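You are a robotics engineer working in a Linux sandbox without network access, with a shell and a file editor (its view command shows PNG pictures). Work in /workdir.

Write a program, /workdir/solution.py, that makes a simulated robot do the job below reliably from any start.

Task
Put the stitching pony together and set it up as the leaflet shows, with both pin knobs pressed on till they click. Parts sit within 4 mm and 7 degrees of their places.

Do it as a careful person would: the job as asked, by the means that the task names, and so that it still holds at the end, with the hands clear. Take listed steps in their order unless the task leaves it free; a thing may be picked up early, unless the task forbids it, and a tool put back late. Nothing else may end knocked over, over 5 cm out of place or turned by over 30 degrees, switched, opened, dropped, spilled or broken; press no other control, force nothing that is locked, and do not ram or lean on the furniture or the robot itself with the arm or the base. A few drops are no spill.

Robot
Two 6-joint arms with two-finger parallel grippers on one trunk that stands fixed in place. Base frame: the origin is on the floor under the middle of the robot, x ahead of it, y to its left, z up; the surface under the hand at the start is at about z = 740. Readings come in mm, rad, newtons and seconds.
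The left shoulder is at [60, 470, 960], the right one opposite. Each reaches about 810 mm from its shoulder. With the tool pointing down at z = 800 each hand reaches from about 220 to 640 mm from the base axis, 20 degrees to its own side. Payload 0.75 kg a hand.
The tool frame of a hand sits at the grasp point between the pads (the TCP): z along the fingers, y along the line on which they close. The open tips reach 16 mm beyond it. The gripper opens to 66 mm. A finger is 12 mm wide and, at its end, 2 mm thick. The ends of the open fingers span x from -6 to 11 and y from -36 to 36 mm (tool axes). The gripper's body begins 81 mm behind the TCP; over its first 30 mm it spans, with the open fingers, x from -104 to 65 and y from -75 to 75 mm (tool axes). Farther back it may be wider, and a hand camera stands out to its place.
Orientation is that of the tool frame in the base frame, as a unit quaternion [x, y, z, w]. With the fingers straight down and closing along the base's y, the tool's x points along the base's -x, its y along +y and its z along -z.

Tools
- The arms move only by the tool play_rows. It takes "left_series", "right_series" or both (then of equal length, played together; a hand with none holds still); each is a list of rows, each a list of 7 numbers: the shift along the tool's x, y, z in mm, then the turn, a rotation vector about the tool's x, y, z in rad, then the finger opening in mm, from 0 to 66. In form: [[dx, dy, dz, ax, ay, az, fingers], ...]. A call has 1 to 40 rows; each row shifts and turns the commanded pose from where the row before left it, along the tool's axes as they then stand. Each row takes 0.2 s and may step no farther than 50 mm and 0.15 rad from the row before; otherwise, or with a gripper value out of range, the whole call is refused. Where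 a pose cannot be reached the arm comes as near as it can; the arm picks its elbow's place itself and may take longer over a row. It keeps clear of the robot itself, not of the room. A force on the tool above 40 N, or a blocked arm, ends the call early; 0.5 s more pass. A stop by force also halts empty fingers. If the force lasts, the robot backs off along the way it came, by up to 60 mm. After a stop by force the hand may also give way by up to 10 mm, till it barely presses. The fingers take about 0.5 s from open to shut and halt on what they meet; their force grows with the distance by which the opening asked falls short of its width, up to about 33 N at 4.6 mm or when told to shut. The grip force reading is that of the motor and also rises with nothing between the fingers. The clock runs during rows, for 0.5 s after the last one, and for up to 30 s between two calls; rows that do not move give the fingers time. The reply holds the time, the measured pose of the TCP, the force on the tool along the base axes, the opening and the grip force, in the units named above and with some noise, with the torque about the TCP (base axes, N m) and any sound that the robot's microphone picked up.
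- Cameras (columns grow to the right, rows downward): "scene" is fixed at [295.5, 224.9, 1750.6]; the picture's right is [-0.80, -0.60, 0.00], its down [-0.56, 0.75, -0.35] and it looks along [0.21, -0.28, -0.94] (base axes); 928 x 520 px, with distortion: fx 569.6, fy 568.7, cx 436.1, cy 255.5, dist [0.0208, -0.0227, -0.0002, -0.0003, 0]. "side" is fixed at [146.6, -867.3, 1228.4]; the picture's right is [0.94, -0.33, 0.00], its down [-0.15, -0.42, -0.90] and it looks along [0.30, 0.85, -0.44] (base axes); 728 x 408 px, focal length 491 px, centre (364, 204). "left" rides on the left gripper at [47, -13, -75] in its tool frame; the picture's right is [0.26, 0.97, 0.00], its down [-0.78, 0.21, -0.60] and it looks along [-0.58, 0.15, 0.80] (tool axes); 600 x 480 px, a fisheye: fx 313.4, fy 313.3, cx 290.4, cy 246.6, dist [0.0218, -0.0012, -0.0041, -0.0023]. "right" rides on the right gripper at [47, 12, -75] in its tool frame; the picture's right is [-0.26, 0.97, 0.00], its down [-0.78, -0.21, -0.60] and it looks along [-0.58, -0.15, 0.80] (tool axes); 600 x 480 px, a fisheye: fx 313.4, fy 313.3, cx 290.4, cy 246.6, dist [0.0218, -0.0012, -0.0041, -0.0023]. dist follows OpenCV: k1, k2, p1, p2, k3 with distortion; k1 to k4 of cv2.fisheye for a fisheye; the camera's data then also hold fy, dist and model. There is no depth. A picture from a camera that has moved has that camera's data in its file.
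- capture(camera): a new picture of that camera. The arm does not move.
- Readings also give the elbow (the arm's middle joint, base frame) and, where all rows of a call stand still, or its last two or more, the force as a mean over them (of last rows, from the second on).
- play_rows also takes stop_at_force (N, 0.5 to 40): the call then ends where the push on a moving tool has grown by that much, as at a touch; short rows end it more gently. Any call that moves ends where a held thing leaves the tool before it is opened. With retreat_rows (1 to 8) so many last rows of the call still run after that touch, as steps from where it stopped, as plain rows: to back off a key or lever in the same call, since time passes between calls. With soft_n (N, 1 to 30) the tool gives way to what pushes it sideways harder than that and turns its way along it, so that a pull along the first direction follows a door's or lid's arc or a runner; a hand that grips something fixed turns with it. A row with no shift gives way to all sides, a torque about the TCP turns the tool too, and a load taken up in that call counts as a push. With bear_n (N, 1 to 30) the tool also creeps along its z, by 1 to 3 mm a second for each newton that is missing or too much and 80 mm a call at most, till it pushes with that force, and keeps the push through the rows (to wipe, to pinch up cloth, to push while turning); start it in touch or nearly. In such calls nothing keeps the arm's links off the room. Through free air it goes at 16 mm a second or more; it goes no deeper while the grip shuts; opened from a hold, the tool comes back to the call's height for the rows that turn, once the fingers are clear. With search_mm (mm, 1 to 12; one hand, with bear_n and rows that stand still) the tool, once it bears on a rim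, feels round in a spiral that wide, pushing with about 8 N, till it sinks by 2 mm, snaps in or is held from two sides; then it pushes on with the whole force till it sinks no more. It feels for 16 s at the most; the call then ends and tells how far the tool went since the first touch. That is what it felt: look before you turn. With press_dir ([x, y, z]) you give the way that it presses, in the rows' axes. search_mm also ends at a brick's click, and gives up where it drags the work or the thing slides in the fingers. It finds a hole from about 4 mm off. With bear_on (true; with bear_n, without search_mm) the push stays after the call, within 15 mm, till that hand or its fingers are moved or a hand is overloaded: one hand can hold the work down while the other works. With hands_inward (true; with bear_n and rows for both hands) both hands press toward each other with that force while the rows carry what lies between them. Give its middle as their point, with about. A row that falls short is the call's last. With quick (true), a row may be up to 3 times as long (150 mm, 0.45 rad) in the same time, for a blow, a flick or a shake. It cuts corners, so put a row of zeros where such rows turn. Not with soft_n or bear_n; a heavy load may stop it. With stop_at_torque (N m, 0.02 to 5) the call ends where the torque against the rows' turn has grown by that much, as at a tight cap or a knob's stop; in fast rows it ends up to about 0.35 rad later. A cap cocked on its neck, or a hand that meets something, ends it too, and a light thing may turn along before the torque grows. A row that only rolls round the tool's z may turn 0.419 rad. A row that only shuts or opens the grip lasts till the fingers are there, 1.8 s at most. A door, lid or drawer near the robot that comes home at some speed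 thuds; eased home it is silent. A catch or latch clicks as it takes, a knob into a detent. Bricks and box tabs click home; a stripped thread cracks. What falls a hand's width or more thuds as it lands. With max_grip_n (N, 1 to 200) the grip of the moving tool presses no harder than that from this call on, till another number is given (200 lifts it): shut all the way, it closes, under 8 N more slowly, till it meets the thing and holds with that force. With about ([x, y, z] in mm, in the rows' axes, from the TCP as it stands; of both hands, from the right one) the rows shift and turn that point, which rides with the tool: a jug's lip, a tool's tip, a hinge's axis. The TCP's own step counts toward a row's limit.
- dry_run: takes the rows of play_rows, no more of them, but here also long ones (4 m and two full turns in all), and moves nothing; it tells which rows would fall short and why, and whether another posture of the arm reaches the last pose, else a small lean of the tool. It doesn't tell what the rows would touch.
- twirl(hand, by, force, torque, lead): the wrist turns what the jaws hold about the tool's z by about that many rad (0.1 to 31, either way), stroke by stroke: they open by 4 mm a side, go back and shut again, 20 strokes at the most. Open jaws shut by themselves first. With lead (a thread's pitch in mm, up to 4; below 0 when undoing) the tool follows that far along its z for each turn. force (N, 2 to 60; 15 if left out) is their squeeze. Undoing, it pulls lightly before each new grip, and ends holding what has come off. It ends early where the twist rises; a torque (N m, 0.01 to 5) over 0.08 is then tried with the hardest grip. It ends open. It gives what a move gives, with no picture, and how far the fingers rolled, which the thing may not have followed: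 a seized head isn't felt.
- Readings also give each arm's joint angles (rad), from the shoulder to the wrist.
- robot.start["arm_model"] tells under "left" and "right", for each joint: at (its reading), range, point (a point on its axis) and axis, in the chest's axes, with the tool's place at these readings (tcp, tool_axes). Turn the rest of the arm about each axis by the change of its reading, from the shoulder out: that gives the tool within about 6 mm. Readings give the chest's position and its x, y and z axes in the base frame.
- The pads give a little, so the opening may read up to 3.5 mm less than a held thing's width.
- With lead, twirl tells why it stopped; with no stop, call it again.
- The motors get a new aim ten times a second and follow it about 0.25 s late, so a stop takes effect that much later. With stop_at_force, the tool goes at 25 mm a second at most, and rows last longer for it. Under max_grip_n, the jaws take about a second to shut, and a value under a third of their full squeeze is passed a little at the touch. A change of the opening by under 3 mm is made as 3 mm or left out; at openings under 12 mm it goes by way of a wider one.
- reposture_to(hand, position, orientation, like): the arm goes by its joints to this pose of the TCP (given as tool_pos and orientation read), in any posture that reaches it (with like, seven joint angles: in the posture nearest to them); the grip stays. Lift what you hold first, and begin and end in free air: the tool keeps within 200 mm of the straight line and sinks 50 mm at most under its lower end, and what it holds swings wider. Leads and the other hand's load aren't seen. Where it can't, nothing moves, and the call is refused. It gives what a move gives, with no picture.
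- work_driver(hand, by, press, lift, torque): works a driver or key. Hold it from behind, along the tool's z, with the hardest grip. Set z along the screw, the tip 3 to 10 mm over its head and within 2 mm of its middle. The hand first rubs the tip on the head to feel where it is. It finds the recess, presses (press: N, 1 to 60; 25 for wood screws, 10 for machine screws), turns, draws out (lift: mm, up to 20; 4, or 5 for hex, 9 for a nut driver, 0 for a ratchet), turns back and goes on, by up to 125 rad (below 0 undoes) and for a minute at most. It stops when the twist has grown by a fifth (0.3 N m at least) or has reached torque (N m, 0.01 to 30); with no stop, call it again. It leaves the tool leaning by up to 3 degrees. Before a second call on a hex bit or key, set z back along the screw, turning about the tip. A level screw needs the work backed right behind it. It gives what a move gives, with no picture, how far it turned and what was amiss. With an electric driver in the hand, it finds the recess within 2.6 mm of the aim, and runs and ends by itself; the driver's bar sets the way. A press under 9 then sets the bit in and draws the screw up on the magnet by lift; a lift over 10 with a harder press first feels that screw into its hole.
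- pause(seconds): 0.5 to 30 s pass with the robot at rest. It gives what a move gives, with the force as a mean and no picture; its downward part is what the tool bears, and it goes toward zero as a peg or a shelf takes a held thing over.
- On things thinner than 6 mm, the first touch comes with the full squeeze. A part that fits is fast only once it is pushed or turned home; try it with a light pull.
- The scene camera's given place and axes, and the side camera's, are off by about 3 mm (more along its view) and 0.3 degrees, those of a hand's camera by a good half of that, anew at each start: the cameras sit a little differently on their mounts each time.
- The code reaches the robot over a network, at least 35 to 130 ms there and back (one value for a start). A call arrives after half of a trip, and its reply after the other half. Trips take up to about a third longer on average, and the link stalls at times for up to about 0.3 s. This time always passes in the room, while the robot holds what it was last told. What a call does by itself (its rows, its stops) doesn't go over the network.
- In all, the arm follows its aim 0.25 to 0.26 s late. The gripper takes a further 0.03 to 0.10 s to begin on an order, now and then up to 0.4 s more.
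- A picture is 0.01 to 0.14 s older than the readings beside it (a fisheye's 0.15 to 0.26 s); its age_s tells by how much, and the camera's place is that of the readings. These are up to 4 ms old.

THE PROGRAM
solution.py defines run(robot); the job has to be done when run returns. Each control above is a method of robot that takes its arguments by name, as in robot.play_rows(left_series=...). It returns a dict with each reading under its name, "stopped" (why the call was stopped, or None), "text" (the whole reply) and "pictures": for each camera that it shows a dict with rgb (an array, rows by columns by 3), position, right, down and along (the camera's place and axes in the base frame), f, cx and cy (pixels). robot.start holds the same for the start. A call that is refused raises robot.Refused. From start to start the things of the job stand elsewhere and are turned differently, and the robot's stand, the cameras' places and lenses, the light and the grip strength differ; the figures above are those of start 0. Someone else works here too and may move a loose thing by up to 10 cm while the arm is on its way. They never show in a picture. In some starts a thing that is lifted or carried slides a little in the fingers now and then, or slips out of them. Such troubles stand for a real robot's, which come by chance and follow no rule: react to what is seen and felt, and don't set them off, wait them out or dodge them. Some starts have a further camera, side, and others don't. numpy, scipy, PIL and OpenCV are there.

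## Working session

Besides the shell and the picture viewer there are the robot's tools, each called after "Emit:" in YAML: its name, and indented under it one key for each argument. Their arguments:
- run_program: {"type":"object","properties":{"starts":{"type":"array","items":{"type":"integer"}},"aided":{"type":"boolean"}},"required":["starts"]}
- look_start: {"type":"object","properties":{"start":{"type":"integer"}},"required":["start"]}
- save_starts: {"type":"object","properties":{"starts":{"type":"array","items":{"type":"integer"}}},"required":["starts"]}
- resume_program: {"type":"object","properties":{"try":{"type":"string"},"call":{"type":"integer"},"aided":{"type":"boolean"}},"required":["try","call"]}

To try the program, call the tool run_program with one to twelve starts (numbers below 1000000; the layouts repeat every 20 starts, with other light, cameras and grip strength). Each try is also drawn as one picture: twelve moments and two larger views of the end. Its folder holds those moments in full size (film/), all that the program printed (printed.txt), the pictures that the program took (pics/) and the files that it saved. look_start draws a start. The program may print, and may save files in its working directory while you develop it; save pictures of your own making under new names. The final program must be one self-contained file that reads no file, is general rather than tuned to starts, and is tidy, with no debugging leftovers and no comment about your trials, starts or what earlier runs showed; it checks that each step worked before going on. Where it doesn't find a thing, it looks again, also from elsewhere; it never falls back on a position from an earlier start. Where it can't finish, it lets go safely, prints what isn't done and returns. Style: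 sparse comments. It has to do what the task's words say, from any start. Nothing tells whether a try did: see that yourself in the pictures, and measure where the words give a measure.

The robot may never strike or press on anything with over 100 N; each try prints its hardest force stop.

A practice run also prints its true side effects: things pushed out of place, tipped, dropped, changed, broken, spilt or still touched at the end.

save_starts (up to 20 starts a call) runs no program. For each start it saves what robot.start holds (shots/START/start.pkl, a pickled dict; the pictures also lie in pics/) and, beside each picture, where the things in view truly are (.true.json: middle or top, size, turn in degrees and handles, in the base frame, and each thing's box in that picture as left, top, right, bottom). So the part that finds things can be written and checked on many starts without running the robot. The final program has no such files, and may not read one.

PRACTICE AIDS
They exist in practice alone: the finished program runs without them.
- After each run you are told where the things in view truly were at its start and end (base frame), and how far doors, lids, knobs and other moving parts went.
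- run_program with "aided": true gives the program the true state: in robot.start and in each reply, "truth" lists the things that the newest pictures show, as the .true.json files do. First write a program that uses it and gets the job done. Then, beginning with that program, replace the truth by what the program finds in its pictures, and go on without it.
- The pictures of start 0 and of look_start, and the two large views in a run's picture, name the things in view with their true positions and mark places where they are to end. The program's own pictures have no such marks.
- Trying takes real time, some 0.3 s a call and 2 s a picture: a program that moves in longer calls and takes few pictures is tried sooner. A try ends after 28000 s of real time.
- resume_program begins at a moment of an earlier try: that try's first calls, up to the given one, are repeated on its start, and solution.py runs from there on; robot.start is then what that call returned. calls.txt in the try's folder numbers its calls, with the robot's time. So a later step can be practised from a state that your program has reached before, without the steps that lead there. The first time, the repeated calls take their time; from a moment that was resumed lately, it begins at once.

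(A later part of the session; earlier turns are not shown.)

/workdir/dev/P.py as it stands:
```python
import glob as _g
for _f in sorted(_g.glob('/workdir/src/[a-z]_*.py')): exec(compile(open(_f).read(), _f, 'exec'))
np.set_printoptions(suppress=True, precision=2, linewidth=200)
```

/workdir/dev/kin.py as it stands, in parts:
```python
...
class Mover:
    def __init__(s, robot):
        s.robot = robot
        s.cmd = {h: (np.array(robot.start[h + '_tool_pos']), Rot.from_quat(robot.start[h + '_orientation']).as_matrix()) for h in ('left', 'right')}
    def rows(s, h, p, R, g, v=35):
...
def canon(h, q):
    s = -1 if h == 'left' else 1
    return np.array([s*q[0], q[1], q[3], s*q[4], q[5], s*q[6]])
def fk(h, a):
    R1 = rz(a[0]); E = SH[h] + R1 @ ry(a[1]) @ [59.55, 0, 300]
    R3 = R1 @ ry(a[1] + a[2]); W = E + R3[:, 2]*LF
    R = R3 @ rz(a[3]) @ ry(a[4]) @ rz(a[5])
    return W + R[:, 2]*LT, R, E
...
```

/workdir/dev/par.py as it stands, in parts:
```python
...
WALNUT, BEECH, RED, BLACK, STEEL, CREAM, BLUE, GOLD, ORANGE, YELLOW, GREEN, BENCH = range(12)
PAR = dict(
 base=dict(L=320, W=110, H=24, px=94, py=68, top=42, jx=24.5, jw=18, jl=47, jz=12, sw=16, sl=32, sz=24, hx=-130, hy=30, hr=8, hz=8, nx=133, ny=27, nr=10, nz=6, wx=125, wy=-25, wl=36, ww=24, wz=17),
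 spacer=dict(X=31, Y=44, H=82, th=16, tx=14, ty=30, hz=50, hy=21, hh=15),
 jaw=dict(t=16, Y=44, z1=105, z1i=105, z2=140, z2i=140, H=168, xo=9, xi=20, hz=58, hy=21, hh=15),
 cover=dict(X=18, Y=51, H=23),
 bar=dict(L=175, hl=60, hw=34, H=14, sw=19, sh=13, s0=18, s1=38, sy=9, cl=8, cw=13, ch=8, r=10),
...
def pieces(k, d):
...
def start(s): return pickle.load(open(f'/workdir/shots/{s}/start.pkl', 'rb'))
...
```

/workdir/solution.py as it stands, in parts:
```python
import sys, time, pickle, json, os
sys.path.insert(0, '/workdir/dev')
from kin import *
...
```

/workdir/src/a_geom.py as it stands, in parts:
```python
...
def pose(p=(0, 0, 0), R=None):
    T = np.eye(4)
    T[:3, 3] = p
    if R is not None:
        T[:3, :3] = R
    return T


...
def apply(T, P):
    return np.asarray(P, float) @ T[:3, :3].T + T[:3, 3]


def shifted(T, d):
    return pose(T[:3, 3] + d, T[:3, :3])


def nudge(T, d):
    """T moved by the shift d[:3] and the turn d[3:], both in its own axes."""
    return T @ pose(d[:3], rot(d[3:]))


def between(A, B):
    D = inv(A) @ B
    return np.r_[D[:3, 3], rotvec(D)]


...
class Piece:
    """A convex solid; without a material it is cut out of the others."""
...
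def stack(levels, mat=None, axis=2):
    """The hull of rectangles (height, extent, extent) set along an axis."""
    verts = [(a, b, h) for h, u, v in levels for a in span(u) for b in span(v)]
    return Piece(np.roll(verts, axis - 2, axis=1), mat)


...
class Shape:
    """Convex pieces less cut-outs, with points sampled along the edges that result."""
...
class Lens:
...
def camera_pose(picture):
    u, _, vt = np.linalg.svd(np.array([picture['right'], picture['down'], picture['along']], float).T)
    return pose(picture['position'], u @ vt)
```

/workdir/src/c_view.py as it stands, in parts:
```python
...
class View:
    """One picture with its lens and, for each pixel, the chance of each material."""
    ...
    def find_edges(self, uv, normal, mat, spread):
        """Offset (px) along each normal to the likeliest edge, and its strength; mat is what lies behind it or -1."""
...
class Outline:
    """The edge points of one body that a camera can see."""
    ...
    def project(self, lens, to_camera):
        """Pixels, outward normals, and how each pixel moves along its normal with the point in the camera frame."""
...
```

View /workdir/v/a.png

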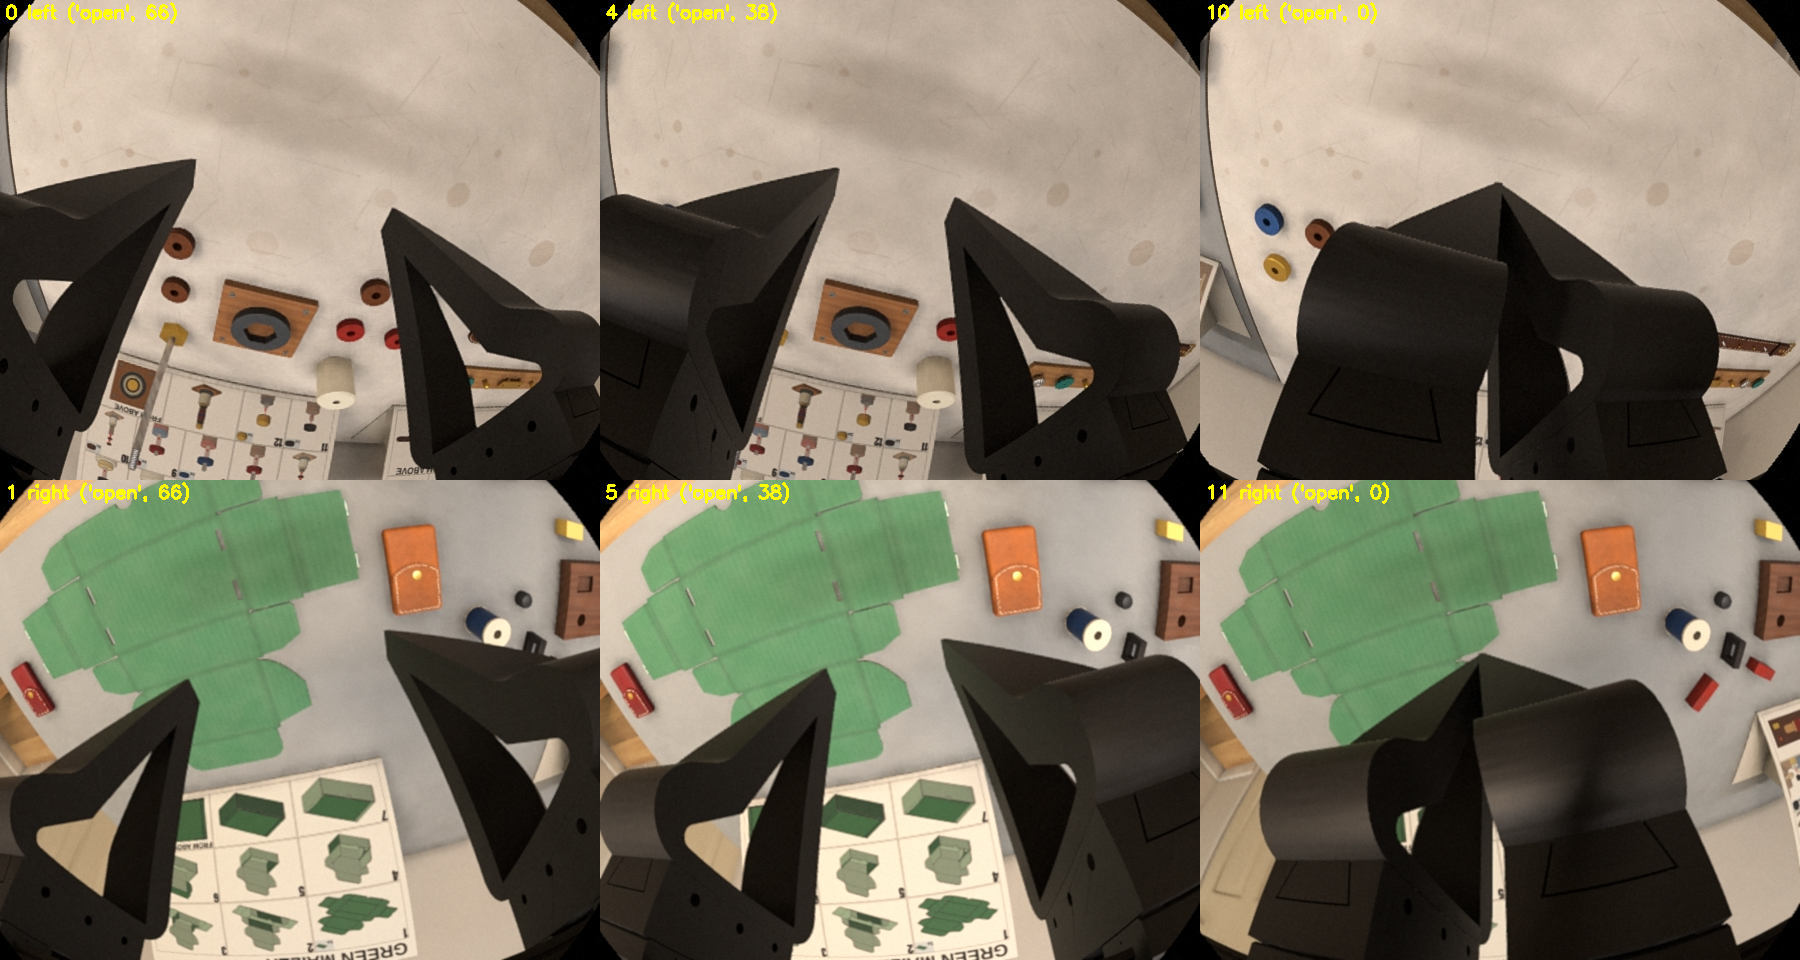

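View /workdir/v/b.png

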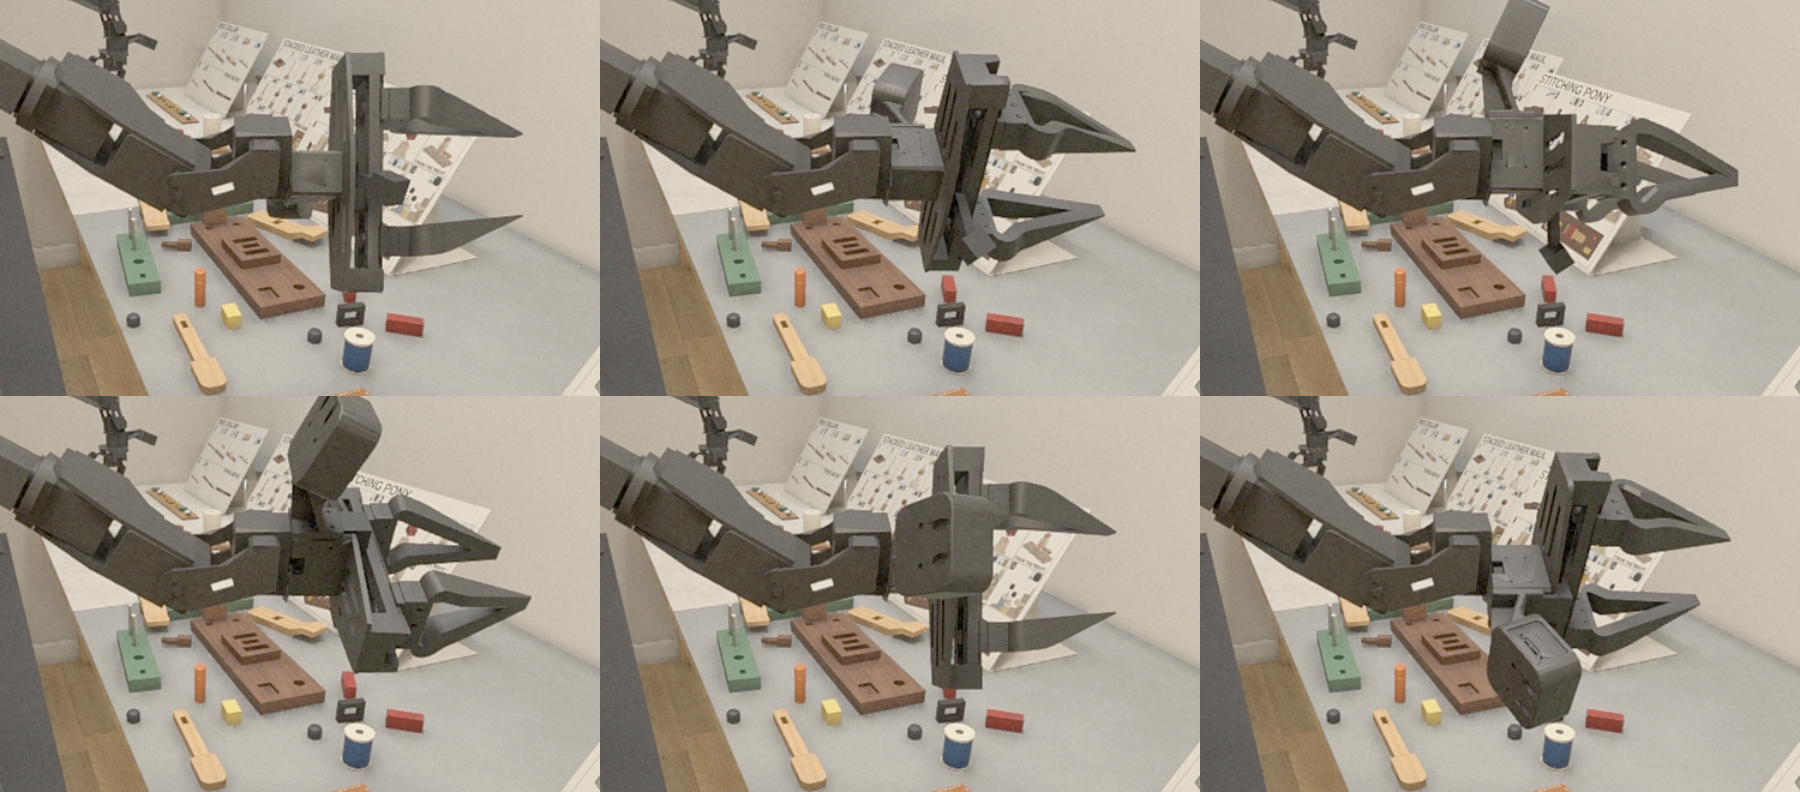

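```bash
cd /workdir/dev; cat > /tmp/grid.py <<'E'
import sys; sys.path.insert(0,'/workdir/dev')
from par import *
L=pickle.load(open('/workdir/runs/009_start0/log.pkl','rb'))
def toolT(l,h): return pose(l['read'][h+'_tool_pos'],Rotation.from_quat(l['read'][h+'_orientation']).as_matrix())
def ortho(l,ax,off,s=4):
    T=toolT(l,'right'); C=camera_pose(l['pic']); lens=Lens(l['pic'])
    zs=np.arange(-260,40,1/s); us=np.arange(-130,90,1/s) if ax==0 else np.arange(-90,90,1/s)
    Z,U=np.meshgrid(zs,us); P=np.zeros(Z.shape+(3,)); P[...,2]=Z; P[...,ax]=U; P[...,1-ax]=off
    uv=lens.project(apply(inv(C)@T,P.reshape(-1,3))).reshape(Z.shape+(2,)).astype(np.float32)
    im=cv2.remap((255*(l['pic']['rgb'][:,:,::-1]/255.)**.55).astype(np.uint8),uv,None,cv2.INTER_CUBIC)
    o=im.copy()
    for z in range(-260,40,20):
        x=int((z-zs[0])*s); cv2.line(o,(x,0),(x,im.shape[0]),(255,255,0),1); cv2.putText(im,str(z),(x+2,12),0,.45,(255,0,0),1)
    for u in range(-120,90,20):
        y=int((u-us[0])*s); cv2.line(o,(0,y),(im.shape[1],y),(255,255,0),1); cv2.putText(im,str(u),(2,y-2),0,.45,(255,0,0),1)
    print(apply(inv(T),C[:3,3]))
    return cv2.addWeighted(im,.7,o,.3,0)
cv2.imwrite('/workdir/v/a.png',np.vstack([ortho(L[14],0,0),ortho(L[12],1,0)]))
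E
python3 /tmp/grid.py
```

```text
[  49.95 -381.25 -193.29]
[ 381.81   46.34 -192.49]
```

View /workdir/v/a.png

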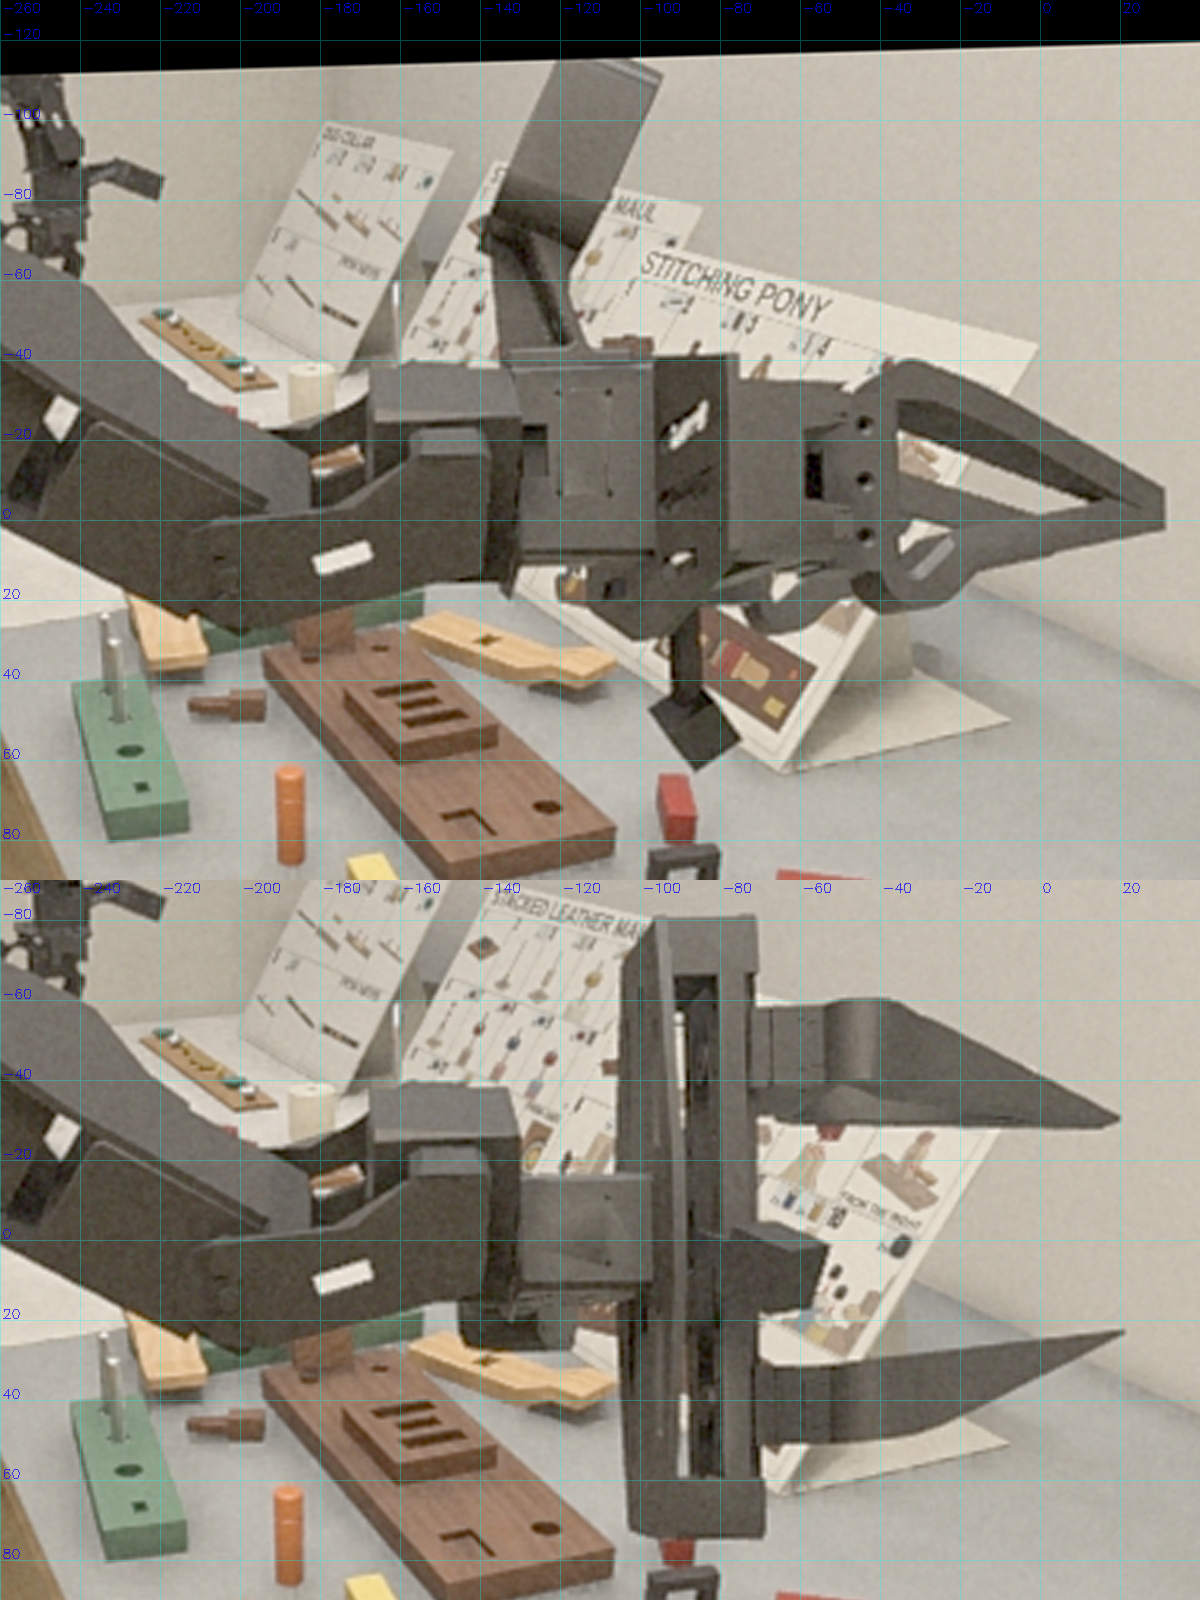

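```bash
cd /workdir/dev; cat > ba.py <<'E'
from par import *
import copy, time
class BA:
    """poses: name -> [T, T0, sigma6]; obs: (view, camname, [(kind, posename|None, offset)], blockers)"""
    def __init__(s, PAR, pieces, free, alias={}):
        s.PAR = PAR; s.P0 = copy.deepcopy(PAR); s.pieces = pieces; s.free = free; s.poses = {}; s.obs = []; s.alias = alias; s.psig = 3.; s.build()
    def par(s, k): return s.PAR[s.alias.get(k, k)]
    def build(s, deriv=True):
        s.S = {}; s.D = {}
        for k in list(s.PAR) + list(s.alias):
            pc = s.pieces(k, s.par(k)); sh = s.S[k] = Shape(*pc); s.D[k] = []
            o = sh.origin; off = np.cumsum([0] + [len(p.verts) for p in pc])
            I = np.array([off[int(a)] + pc[int(a)].edges[int(e)][0] for a, e, t in o]); J = np.array([off[int(a)] + pc[int(a)].edges[int(e)][1] for a, e, t in o])
            V0 = np.vstack([p.verts for p in pc])
            for kk, n in s.free:
                if kk == s.alias.get(k, k):
                    dV = (np.vstack([p.verts for p in s.pieces(k, dict(s.par(k), **{n: s.par(k)[n] + .01}))]) - V0)/.01
                    s.D[k].append((s.free.index((kk, n)), dV[I]*(1 - o[:, 2:]) + dV[J]*o[:, 2:]))
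    def add(s, name, T, sig, T0=None): s.poses[name] = [T.copy(), (T if T0 is None else T0).copy(), np.array(sig, float)]
    def bodies(s, ob): return [(s.S[k], (s.poses[n][0] if n else np.eye(4)) @ O) for k, n, O in ob[2]]
    def step(s, spread, shape=True, spacing=4., only=None, minstr=.08, fixed=()):
        names = list(s.poses); ix = {n: len(s.free) + 6*i for i, n in enumerate(names)}; N = len(s.free) + 6*len(names)
        H = np.zeros((N, N)); g = np.zeros(N); s.stat = {}; s.dbg = {}
        for q, ob in enumerate(s.obs):
            if only is not None and q not in only: continue
            v = ob[0]; C = s.poses[ob[1]][0]; B = s.bodies(ob); blk = [(sh, C @ O) for sh, O in ob[3]]; s.dbg[q] = []
            for b, (k, n, O) in enumerate(ob[2]):
                if k in getattr(s, 'mute', ()): continue
                o = Outline(v, C, B, b, spacing, blk)
                if len(o.index) < 4: continue
                X = inv(C) @ B[b][1]; uv, nrm, G, P = o.project(v.lens, X)
                off, st, drop = v.find_edges(uv, nrm, o.mat, np.full(len(uv), float(spread)))
                ok = (st > minstr) & (o.crease >= 40)
                w = ok*np.minimum(st/.3, 1)**2/(1 + (off/(.6*spread))**2)**2/1.**2
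                s.dbg[q].append((uv, nrm, off, w)); s.stat[q, b] = (len(uv), ok.sum(), (np.abs(off[ok]) < 1).sum())
                cols = list(range(ix[ob[1]], ix[ob[1]] + 6)); Js = [-G, -np.cross(P, G)]
                Gb = G @ X[:3, :3]
                if n:
                    Go = Gb @ O[:3, :3].T; cols += list(range(ix[n], ix[n] + 6)); Js += [Go, np.cross(apply(O, o.points), Go)]
                if shape:
                    for j, dP in s.D[k]: cols.append(j); Js.append((dP[o.index]*Gb).sum(1)[:, None])
                Jm = np.hstack(Js); H[np.ix_(cols, cols)] += Jm.T @ (Jm*w[:, None]); g[cols] += Jm.T @ (w*off)
        for j, (k, n) in enumerate(s.free): H[j, j] += 1/s.psig**2; g[j] += shape*(s.P0[k][n] - s.PAR[k][n])/s.psig**2
        for n in names:
            T, T0, sig = s.poses[n]; i = slice(ix[n], ix[n] + 6); W = np.diag(1/sig**2) if sig.ndim == 1 else np.linalg.inv(sig)
            H[i, i] += W; g[i] -= W @ between(T0, T)
            if n in fixed: H[i, i] += 1e12*np.eye(6)
        d = np.linalg.solve(H, g); s.H = H; s.ix = ix
        for n in names:
            if only is None or any(n == s.obs[q][1] or any(n == b[1] for b in s.obs[q][2]) for q in only): s.poses[n][0] = nudge(s.poses[n][0], d[ix[n]:ix[n] + 6])
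        if shape:
            for j, (k, n) in enumerate(s.free): s.PAR[k][n] += np.clip(d[j], -2, 2)
            s.build()
        return np.sum(list(s.stat.values()), 0)
    def draw(s, q, scale=2, gamma=1., crop=None):
        v = s.obs[q][0]; im = cv2.resize((255*(v.rgb[:, :, ::-1]/255.)**gamma).astype(np.uint8), None, fx=scale, fy=scale, interpolation=cv2.INTER_CUBIC)
        for uv, nrm, off, w in s.dbg[q]:
            for p, n, o, ww in zip(uv, nrm, off, w):
                a = ((p + .5)*scale - .5)*16; b = ((p + n*o + .5)*scale - .5)*16
                if ww > .02: cv2.line(im, tuple(a.astype(int)), tuple(b.astype(int)), (0, 0, 255), 1, cv2.LINE_AA, 4)
                cv2.circle(im, tuple(a.astype(int)), 14, (255, 255, 0) if ww > .02 else (255, 0, 255), -1, cv2.LINE_AA, 4)
        return im if crop is None else im[crop[1]*scale:crop[3]*scale, crop[0]*scale:crop[2]*scale]
    def show(s, keys=None):
        sd = np.sqrt(np.diag(np.linalg.inv(s.H)))
        for k in keys or s.PAR: print(k, ' '.join(f'{n}={v:.2f}' + (f'({sd[s.free.index((k, n))]:.1f})' if (k, n) in s.free and sd[s.free.index((k, n))] > .3 else '') for n, v in s.PAR[k].items()))
def toolT(read, h): return pose(read[h + '_tool_pos'], Rotation.from_quat(read[h + '_orientation']).as_matrix())
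E
cat > fitfinger.py <<'E'
from ba import *
FP = dict(f=dict(xa=-3, xb=6, i0=0, o0=2, z0=16, z1=-40, xa1=-26, xb1=17, i1=3, o1=26, zb=-50, xc=19, rb=11, ib=6, ob=27, z2=-62, xa2=-28, i2=4))
def fp(k, d):
    d = type('D', (), d); s = 1 if k == 'f' else -1
    A = stack([(d.z0, (d.xa, d.xb), (s*d.i0, s*d.o0)), (d.z1, (d.xa1, d.xb1), (s*d.i1, s*d.o1))], BLACK)
    t = np.arange(20)*np.pi/10
    B = Piece([(d.xc + d.rb*np.cos(a), s*y, d.zb + d.rb*np.sin(a)) for a in t for y in (d.ib, d.ob)], BLACK)
    C = stack([(d.z1, (d.xa1, d.xb1), (s*d.i1, s*d.o1)), (d.z2, (d.xa2, 10), (s*d.i2, s*d.o1))], BLACK)
    return [A, B, C, box((-22, 20), (s*d.ib, s*d.ob), (-81, -55), BLACK)]
ba = BA(FP, fp, [('f', n) for n in FP['f'] if n not in ('z2',)], {'g': 'f'})
L = pickle.load(open('/workdir/runs/009_start0/log.pkl', 'rb'))
def fing(w, n=None): return [('f', n, pose((0, w/2, 0))), ('g', n, pose((0, -w/2, 0)))]
ms = [1.8]*3 + [.2*DEG]*3
for l in L[:12]:
    h = l['cam']; v = View(h, l['pic']); ba.add(h, inv(toolT(l['read'], h)) @ v.nominal, ms)
    ba.obs.append((v, h, fing(l['read'][h + '_gripper_width']), []))
for i, l in enumerate(L[12:]):
    v = View('side', l['pic']); ba.add('side', v.nominal, [.1]*3 + [.001]*3); ba.add(f't{i}', shifted(toolT(l['read'], 'right'), [2, 0, 3]), [5]*3 + [.02]*3)
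    ba.obs.append((v, 'side', fing(50.2, f't{i}'), []))
for s in range(1, 9):
    st = start(s)
    for h in HANDS:
        v = View(h, st['pictures'][h]); ba.add(h + str(s), inv(toolT(st, h)) @ v.nominal, ms); ba.obs.append((v, h + str(s), fing(st[h + '_gripper_width']), []))
for sp, shp in [(10, 1)]*3 + [(6, 1)]*3 + [(3, 1)]*4 + [(1.5, 1)]*4:
    t = time.time(); print(sp, ba.step(sp, shp, minstr=.3), round(time.time() - t, 1))
ba.show()
for n, (T, T0, _) in ba.poses.items(): print(n, between(T0, T)*[1, 1, 1, 57, 57, 57])
cv2.imwrite('../v/a.png', np.vstack([np.hstack([ba.draw(q, 1, .6) for q in qq]) for qq in ((0, 4, 10), (1, 5, 11))]))
cv2.imwrite('../v/b.png', np.vstack([np.hstack([ba.draw(q, 3, .6, (480, 40, 680, 230)) for q in qq]) for qq in ((12, 13, 14), (15, 16, 17))]))
E
python3 fitfinger.py
```

```text
10 [11773  8252   691] 0.4
10 [11856  8367  1153] 0.5
10 [12113  8540  1645] 0.8
6 [13307  8318  1163] 0.4
6 [12473  8181  2489] 0.5
6 [13337  8503  1890] 0.9
3 [12507  7603  2927] 0.6
3 [12562  7636  3225] 0.5
3 [11878  7378  3238] 0.4
3 [11960  7476  4069] 0.4
1.5 [12098  6754  4219] 0.3
1.5 [12002  6662  4729] 0.3
1.5 [12020  6698  4895] 0.5
1.5 [12027  6697  5028] 0.4
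f xa=-1.29 xb=8.93 i0=0.49 o0=-0.04 z0=13.96 z1=-36.05 xa1=-18.16 xb1=18.77 i1=4.41 o1=22.92 zb=-51.81 xc=18.57 rb=9.57 ib=6.86 ob=25.80 z2=-62.00 xa2=-23.86 i2=4.90
left [-0.15  0.15 -1.95  0.67 -0.24 -0.28]
right [ 0.49  0.75 -2.18 -0.07 -0.17  0.34]
side [ 0.01 -0.    0.01  0.01  0.    0.01]
t0 [ 4.74  1.37 -2.49  0.91 -0.5   0.62]
t1 [ 1.91 -1.19 -0.36  0.74  0.63 -1.09]
t2 [ 0.35 -2.08 -1.55 -1.07 -0.58 -0.02]
t3 [ 0.21 -1.25  0.93  1.87 -0.44 -0.38]
t4 [-11.62  -2.19  -6.59  -0.8    0.09   0.69]
t5 [-3.57  1.54 -0.69 -1.01  0.58 -1.  ]
t6 [-2.    7.43 -5.49  1.94  1.3   0.57]
left1 [ 2.01  1.71 -1.62 -0.11 -0.1  -0.07]
right1 [-0.17  2.29 -0.7  -0.12  0.08  0.12]
left2 [ 0.92  2.45 -1.94  0.05 -0.13  0.13]
right2 [ 2.62  1.19 -0.23  0.01  0.38  0.18]
left3 [ 0.65  0.77 -0.9  -0.06 -0.12 -0.02]
right3 [-0.33  1.8   0.2  -0.11  0.12 -0.01]
left4 [ 0.87  1.75 -3.68 -0.1  -0.09  0.03]
right4 [-0.92  0.8  -3.6   0.04  0.14  0.11]
left5 [ 0.2   2.63 -1.07 -0.13 -0.14 -0.14]
right5 [ 0.96  1.3  -1.47  0.07  0.23  0.12]
left6 [-0.77  1.13  0.64 -0.02 -0.19 -0.09]
right6 [-0.5   1.11 -1.07 -0.06  0.3   0.03]
left7 [ 0.05  1.59 -2.62  0.   -0.16 -0.15]
right7 [ 1.2  -0.45 -4.04  0.08  0.29  0.23]
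left8 [-0.22  2.08  0.58  0.01  0.07 -0.13]
right8 [-0.65  2.79 -0.82  0.18  0.22 -0.45]/workdir/src/c_view.py:125: RuntimeWarning: invalid value encountered in subtract
  sharp = (who[2] != k) | (np.abs(depth[2] - depth[1]) > 8 * pixel[:, 0]) | (mat[1] != mat[2])
```

View /workdir/v/a.png

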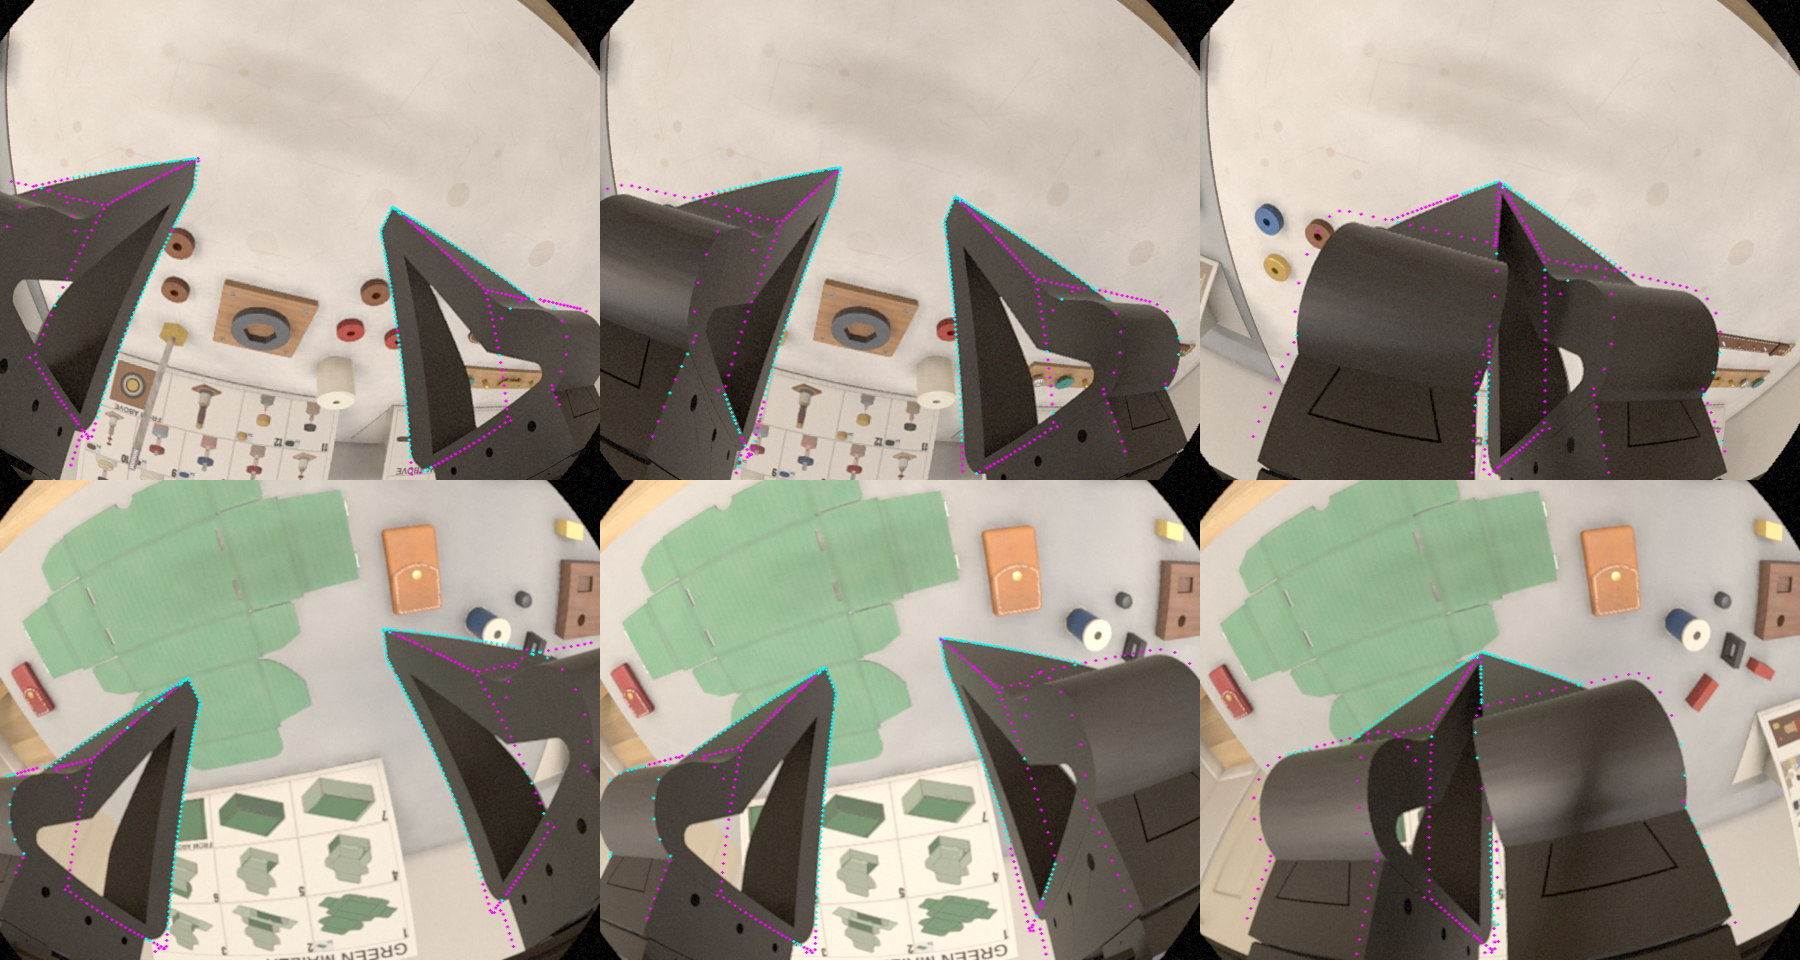

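```bash
cd /workdir/dev; sed -i 's/np.abs(depth\[2\] - depth\[1\]) > 8/np.abs(np.minimum(depth[2], 1e4) - depth[1]) > 8/' ../src/c_view.py
python3 - <<'E'
s=open('fitfinger.py').read()
a=s.index('FP ='); b=s.index('L = pickle')
s=s[:a]+'''FP = dict(f=dict(xa=-2, xb=8, i0=0.2, o0=.8, z0=16, za=-46, zc=-46, xa1=-22, xb1=20, i1=4.6, i2=4.6, o1=26, o2=26, zb=-52, xc=18.5, rb=9.5, ib=6.5, ob=26, xr=20, ir=7, orr=26))
def fp(k, d):
    d = type('D', (), d); s = 1 if k == 'f' else -1
    A = Piece([(x, s*y, z) for x, ys, z in [(d.xa, (d.i0, d.o0), d.z0), (d.xb, (d.i0, d.o0), d.z0), (d.xa1, (d.i1, d.o1), d.za), (d.xb1, (d.i2, d.o2), d.zc)] for y in ys], BLACK)
    t = np.arange(20)*np.pi/10
    B = Piece([(d.xc + d.rb*np.cos(a), s*y, d.zb + d.rb*np.sin(a)) for a in t for y in (d.ib, d.ob)], BLACK)
    return [A, B, box((-22, d.xr), (s*d.ir, s*d.orr), (-81, -44), BLACK)]
ba = BA(FP, fp, [('f', n) for n in FP['f'] if n not in ('z2', 'zc', 'o1')], {'g': 'f'}); ba.psig = 6
'''+s[b:]
s=s.replace('range(1, 9)','range(1, 20)').replace("[(10, 1)]*3 + [(6, 1)]*3 + [(3, 1)]*4 + [(1.5, 1)]*4","[(10, 0)]*3 + [(6, 1)]*3 + [(3, 1)]*5 + [(1.5, 1)]*8")
s=s.replace("for n, (T, T0, _) in ba.poses.items(): print(n, between(T0, T)*[1, 1, 1, 57, 57, 57])","""for h in HANDS:
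    D = np.array([between(T0, T)*[1, 1, 1, 57, 57, 57] for n, (T, T0, _) in ba.poses.items() if n.startswith(h)]); print(h, D.mean(0), D.std(0))
    print(np.array([T0[:3, 3] for n, (T, T0, _) in ba.poses.items() if n.startswith(h)]).std(0), ba.poses[h][1])""")
open('fitfinger.py','w').write(s)
E
python3 fitfinger.py 2>&1 | tail -16
```

```text
1.5 [21085 11975  9427] 0.6
1.5 [21163 12027  9544] 0.4
1.5 [21272 12017  9593] 0.5
1.5 [21417 12021  9651] 0.4
1.5 [21289 12007  9697] 0.6
f xa=1.51 xb=11.49 i0=1.64 o0=0.02 z0=16.30 za=-42.09 zc=-46.00 xa1=-19.30 xb1=23.85 i1=5.73 i2=4.95 o1=26.00 o2=28.71 zb=-49.95 xc=21.01 rb=9.31 ib=7.19 ob=26.37 xr=23.01 ir=6.63 orr=26.08
left [ 0.73 -2.25 -1.28 -0.01  0.07  0.  ] [0.85 1.01 2.23 0.11 0.11 0.09]
[0.25 0.27 0.14] [[  0.26  -0.77  -0.58  46.97]
 [  0.97   0.21   0.15 -12.2 ]
 [  0.    -0.6    0.8  -75.76]
 [  0.     0.     0.     1.  ]]
right [ 0.03 -2.56 -1.53  0.01  0.01  0.01] [1.63 1.48 1.86 0.11 0.1  0.11]
[1.2  1.15 0.22] [[ -0.26  -0.78  -0.58  45.42]
 [  0.97  -0.2   -0.15  12.62]
 [  0.    -0.6    0.8  -75.71]
 [  0.     0.     0.     1.  ]]
```

View /workdir/v/a.png

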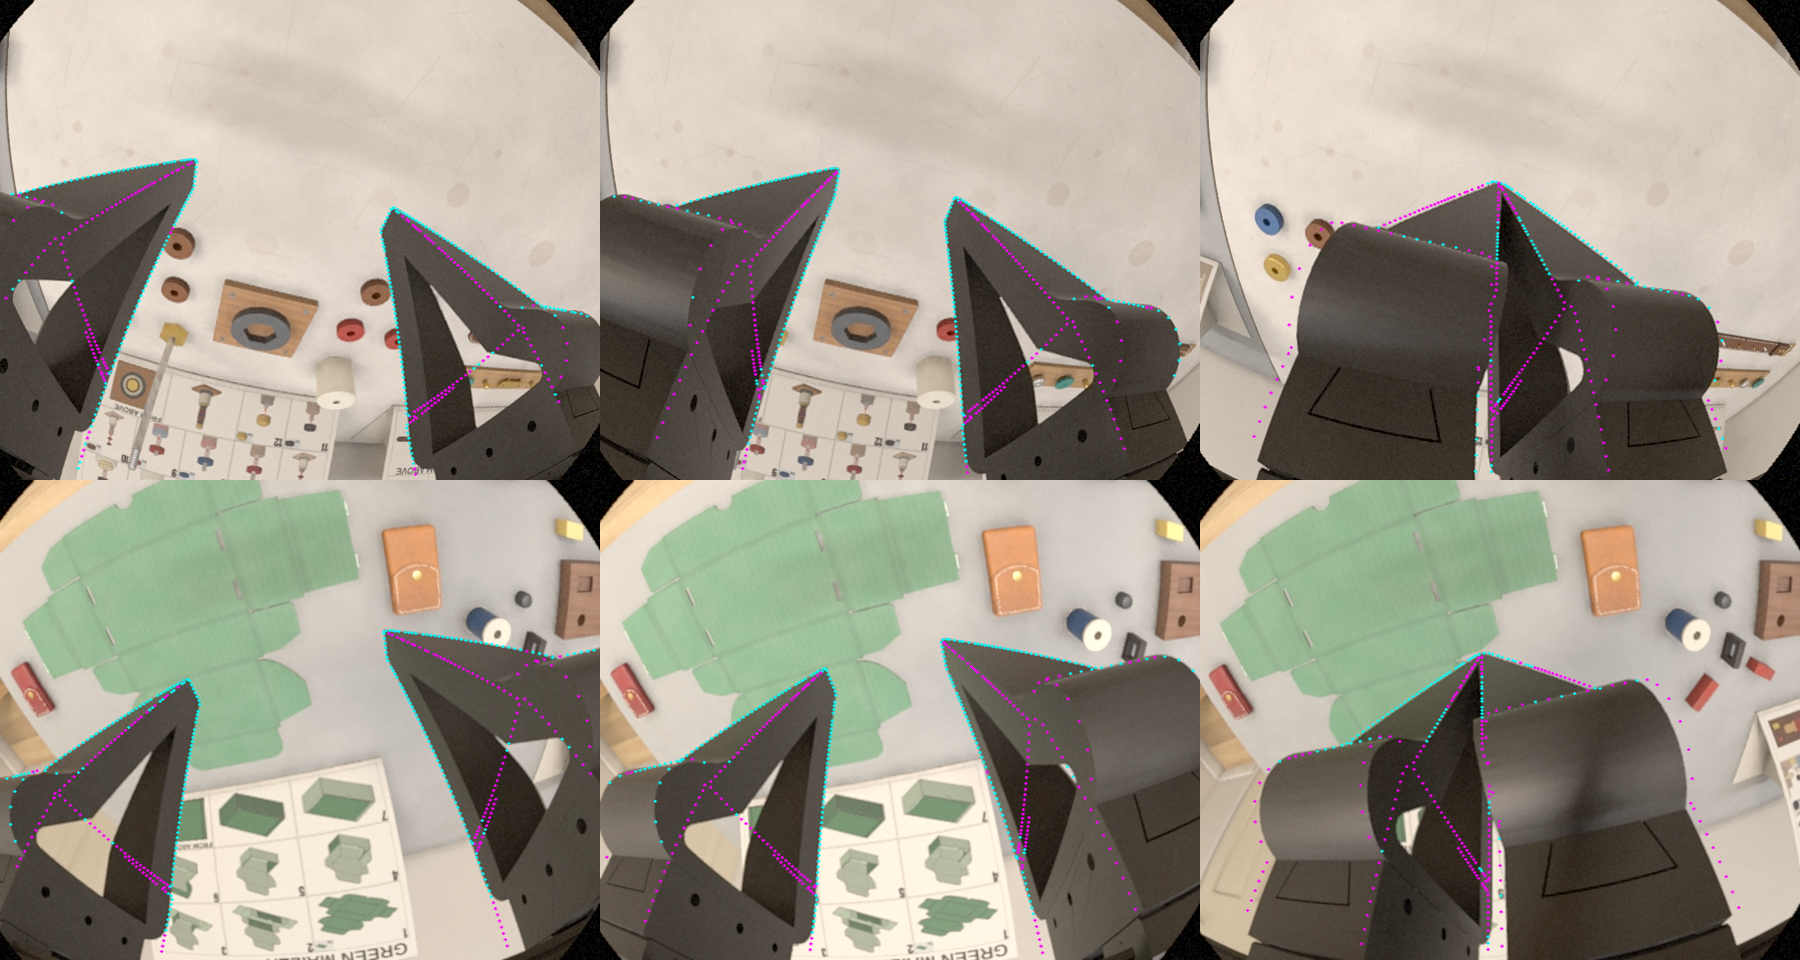

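```bash
cd /workdir/dev; python3 - <<'E'
from ba import *
for s in range(0,20,2):
    st=start(s); print(s,[ (between(np.eye(4),inv(toolT(st,h))@camera_pose(st['pictures'][h]))*[1,1,1,57.3,57.3,57.3]).round(1) for h in HANDS], st['pictures']['right']['f'], st['pictures']['right']['position'], st['pictures']['right']['right'])
L=pickle.load(open('/workdir/runs/008_start2/log.pkl','rb'))
for l in L[2::5]: print(l['cam'],(between(np.eye(4),inv(toolT(l['read'],l['cam']))@camera_pose(l['pic']))*[1,1,1,57.3,57.3,57.3]))
print({k:v for k,v in L[5]['pic'].items() if k!='rgb'})
E
```

```text
0 [array([ 47.2, -12.4, -75.6, -31.2, -23.9,  72.3]), array([ 45.8,  12.8, -75.6, -25.7, -33.5, 100.8])] 313.4 [ 301.8 -219.6 1142.3] [ 0.25  0.97 -0.01]
2 [array([ 46.7, -12.7, -75.8, -31.1, -23.9,  72.5]), array([ 47. ,  10.7, -75.6, -25.6, -33.4, 100.8])] 313.4 [ 323.8 -179.7 1057.3] [ 0.25  0.97 -0.01]
4 [array([ 47. , -12.5, -75.7, -31.2, -23.9,  72.4]), array([ 45.7,  12. , -75.4, -25.6, -33.4, 100.9])] 313.4 [ 345.  -205.3 1056. ] [ 0.25  0.97 -0.01]
6 [array([ 47.5, -12.9, -75.6, -31.1, -23.9,  72.4]), array([ 48.4,  13.7, -75.4, -25.6, -33.4, 100.9])] 313.4 [ 230.4  -60.8 1125.7] [ 0.25  0.97 -0.01]
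8 [array([ 47.6, -12.5, -75.7, -31.3, -24.2,  72.4]), array([ 49.1,  12.6, -75.5, -25.8, -33.4, 100.9])] 313.4 [ 381.6 -298.  1126.8] [ 0.26  0.97 -0.01]
10 [array([ 46.9, -12. , -75.7, -31.1, -23.9,  72.5]), array([ 45.5,  12.2, -75.5, -25.6, -33.3, 100.8])] 313.4 [ 326.1 -178.3 1088.9] [ 0.25  0.97 -0.01]
12 [array([ 47.3, -12.3, -75.8, -31.2, -23.8,  72.4]), array([ 45.9,  14. , -75.5, -25.7, -33.2, 100.9])] 313.4 [ 307.3 -208.8 1140.2] [ 0.25  0.97 -0.01]
14 [array([ 46.8, -12.6, -75.8, -31.3, -24.1,  72.4]), array([ 46.8,  10.9, -75.6, -25.7, -33.4, 100.9])] 313.4 [ 322.  -185.  1084.7] [ 0.25  0.97 -0.01]
16 [array([ 47.2, -12.4, -75.9, -31.2, -23.9,  72.4]), array([ 46.6,  13.9, -76.2, -25.6, -33.3, 100.8])] 313.4 [ 217.6 -102.6 1150.8] [ 0.25  0.97 -0.01]
18 [array([ 46.6, -12.5, -75.9, -31.2, -24. ,  72.5]), array([ 46.6,  11.2, -75.1, -25.7, -33.5, 100.9])] 313.4 [ 320.3 -187.4 1071.4] [ 0.25  0.97 -0.01]
left [ 46.94 -12.58 -75.45 -31.06 -23.96  72.39]
left [ 46.86 -11.96 -75.51 -31.06 -24.09  72.42]
left [ 47.03 -12.86 -75.68 -31.16 -23.89  72.5 ]
left [ 47.29 -12.09 -75.75 -31.12 -24.1   72.49]
left [ 47.09 -12.94 -75.62 -31.19 -23.93  72.43]
right [ 48.6   13.54 -75.57 -25.74 -33.36 100.87]
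right [ 45.72  12.89 -75.84 -25.74 -33.32 100.77]
right [ 47.29  14.3  -75.99 -25.75 -33.41 100.87]
right [ 49.12  12.11 -75.8  -25.78 -33.32 100.8 ]
right [ 45.55  12.62 -76.   -25.61 -33.52 100.83]
{'position': array([577.9, 333. , 883.7]), 'right': array([-0.18,  0.98, -0.1 ]), 'down': array([0.63, 0.19, 0.75]), 'along': array([ 0.75,  0.07, -0.65]), 'f': 313.4, 'cx': 290.4, 'cy': 246.6, 'fy': 313.3, 'dist': array([ 0.02, -0.  , -0.  , -0.  ]), 'model': 'fisheye', 'age_s': 0.237}
```

```bash
cd /workdir/dev; python3 - <<'E'
from ba import *
import kin
for s in (0,2,12):
  L=pickle.load(open(f'/workdir/runs/008_start{s}/log.pkl','rb'))
  for h in HANDS:
    ls=[l for l in L if l['cam']==h]
    A=np.vstack([np.c_[toolT(l['read'],h)[:3,:3],np.eye(3)] for l in ls]); b=np.concatenate([l['pic']['position']-toolT(l['read'],h)[:3,3] for l in ls])
    x=np.linalg.lstsq(A,b,rcond=None)[0]; print(s,h,x,(A@x-b).std().round(2))
    D=np.array([toolT(l['read'],h)[:3,3]-kin.fk(h,kin.canon(h,l['read'][h+'_joint angles']))[0] for l in ls]); print('   tool-fk',D.mean(0),D.std(0))
    R=np.array([(inv(toolT(l['read'],h))@camera_pose(l['pic']))[:3,:3] for l in ls]).mean(0)
    with np.printoptions(precision=4): print('   ',R.T.ravel())
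E
```

```text
0 left [ 47.16 -12.61 -75.89   0.25   0.18  -0.13] 0.17
   tool-fk [0.04 0.   0.01] [0.27 0.29 0.46]
    [ 0.2565  0.9666  0.0001 -0.7755  0.2058 -0.5968 -0.5768  0.153   0.8024]
0 right [ 47.17  12.5  -75.3    1.71   0.11   0.22] 0.18
   tool-fk [-0.06  0.04  0.04] [0.31 0.34 0.38]
    [-0.2552  0.9669  0.0001 -0.7758 -0.2047 -0.5969 -0.5771 -0.1524  0.8023]
2 left [ 47.11 -12.44 -75.25   0.2   -0.06   0.44] 0.15
   tool-fk [ 0.09 -0.09  0.07] [0.25 0.35 0.37]
    [ 0.2555  0.9668  0.0001 -0.7759  0.2051 -0.5965 -0.5768  0.1524  0.8026]
2 right [ 47.15  12.42 -75.33   0.12  -1.79   0.16] 0.18
   tool-fk [-0.02 -0.09 -0.14] [0.25 0.32 0.41]
    [-0.2564  0.9666 -0.0003 -0.7756 -0.2059 -0.5967 -0.5769 -0.1527  0.8024]
12 left [ 47.13 -12.42 -75.22  -0.25   0.27   0.56] 0.15
   tool-fk [ 0.18 -0.06  0.05] [0.27 0.24 0.33]
    [ 0.2562  0.9666 -0.0002 -0.7758  0.2055 -0.5966 -0.5767  0.153   0.8025]
12 right [ 47.2   12.5  -75.56   1.07   1.62  -0.02] 0.18
   tool-fk [ 0.06 -0.07 -0.06] [0.31 0.21 0.39]
    [-0.256   0.9667 -0.0004 -0.7755 -0.2057 -0.5968 -0.577  -0.1525  0.8024]
```

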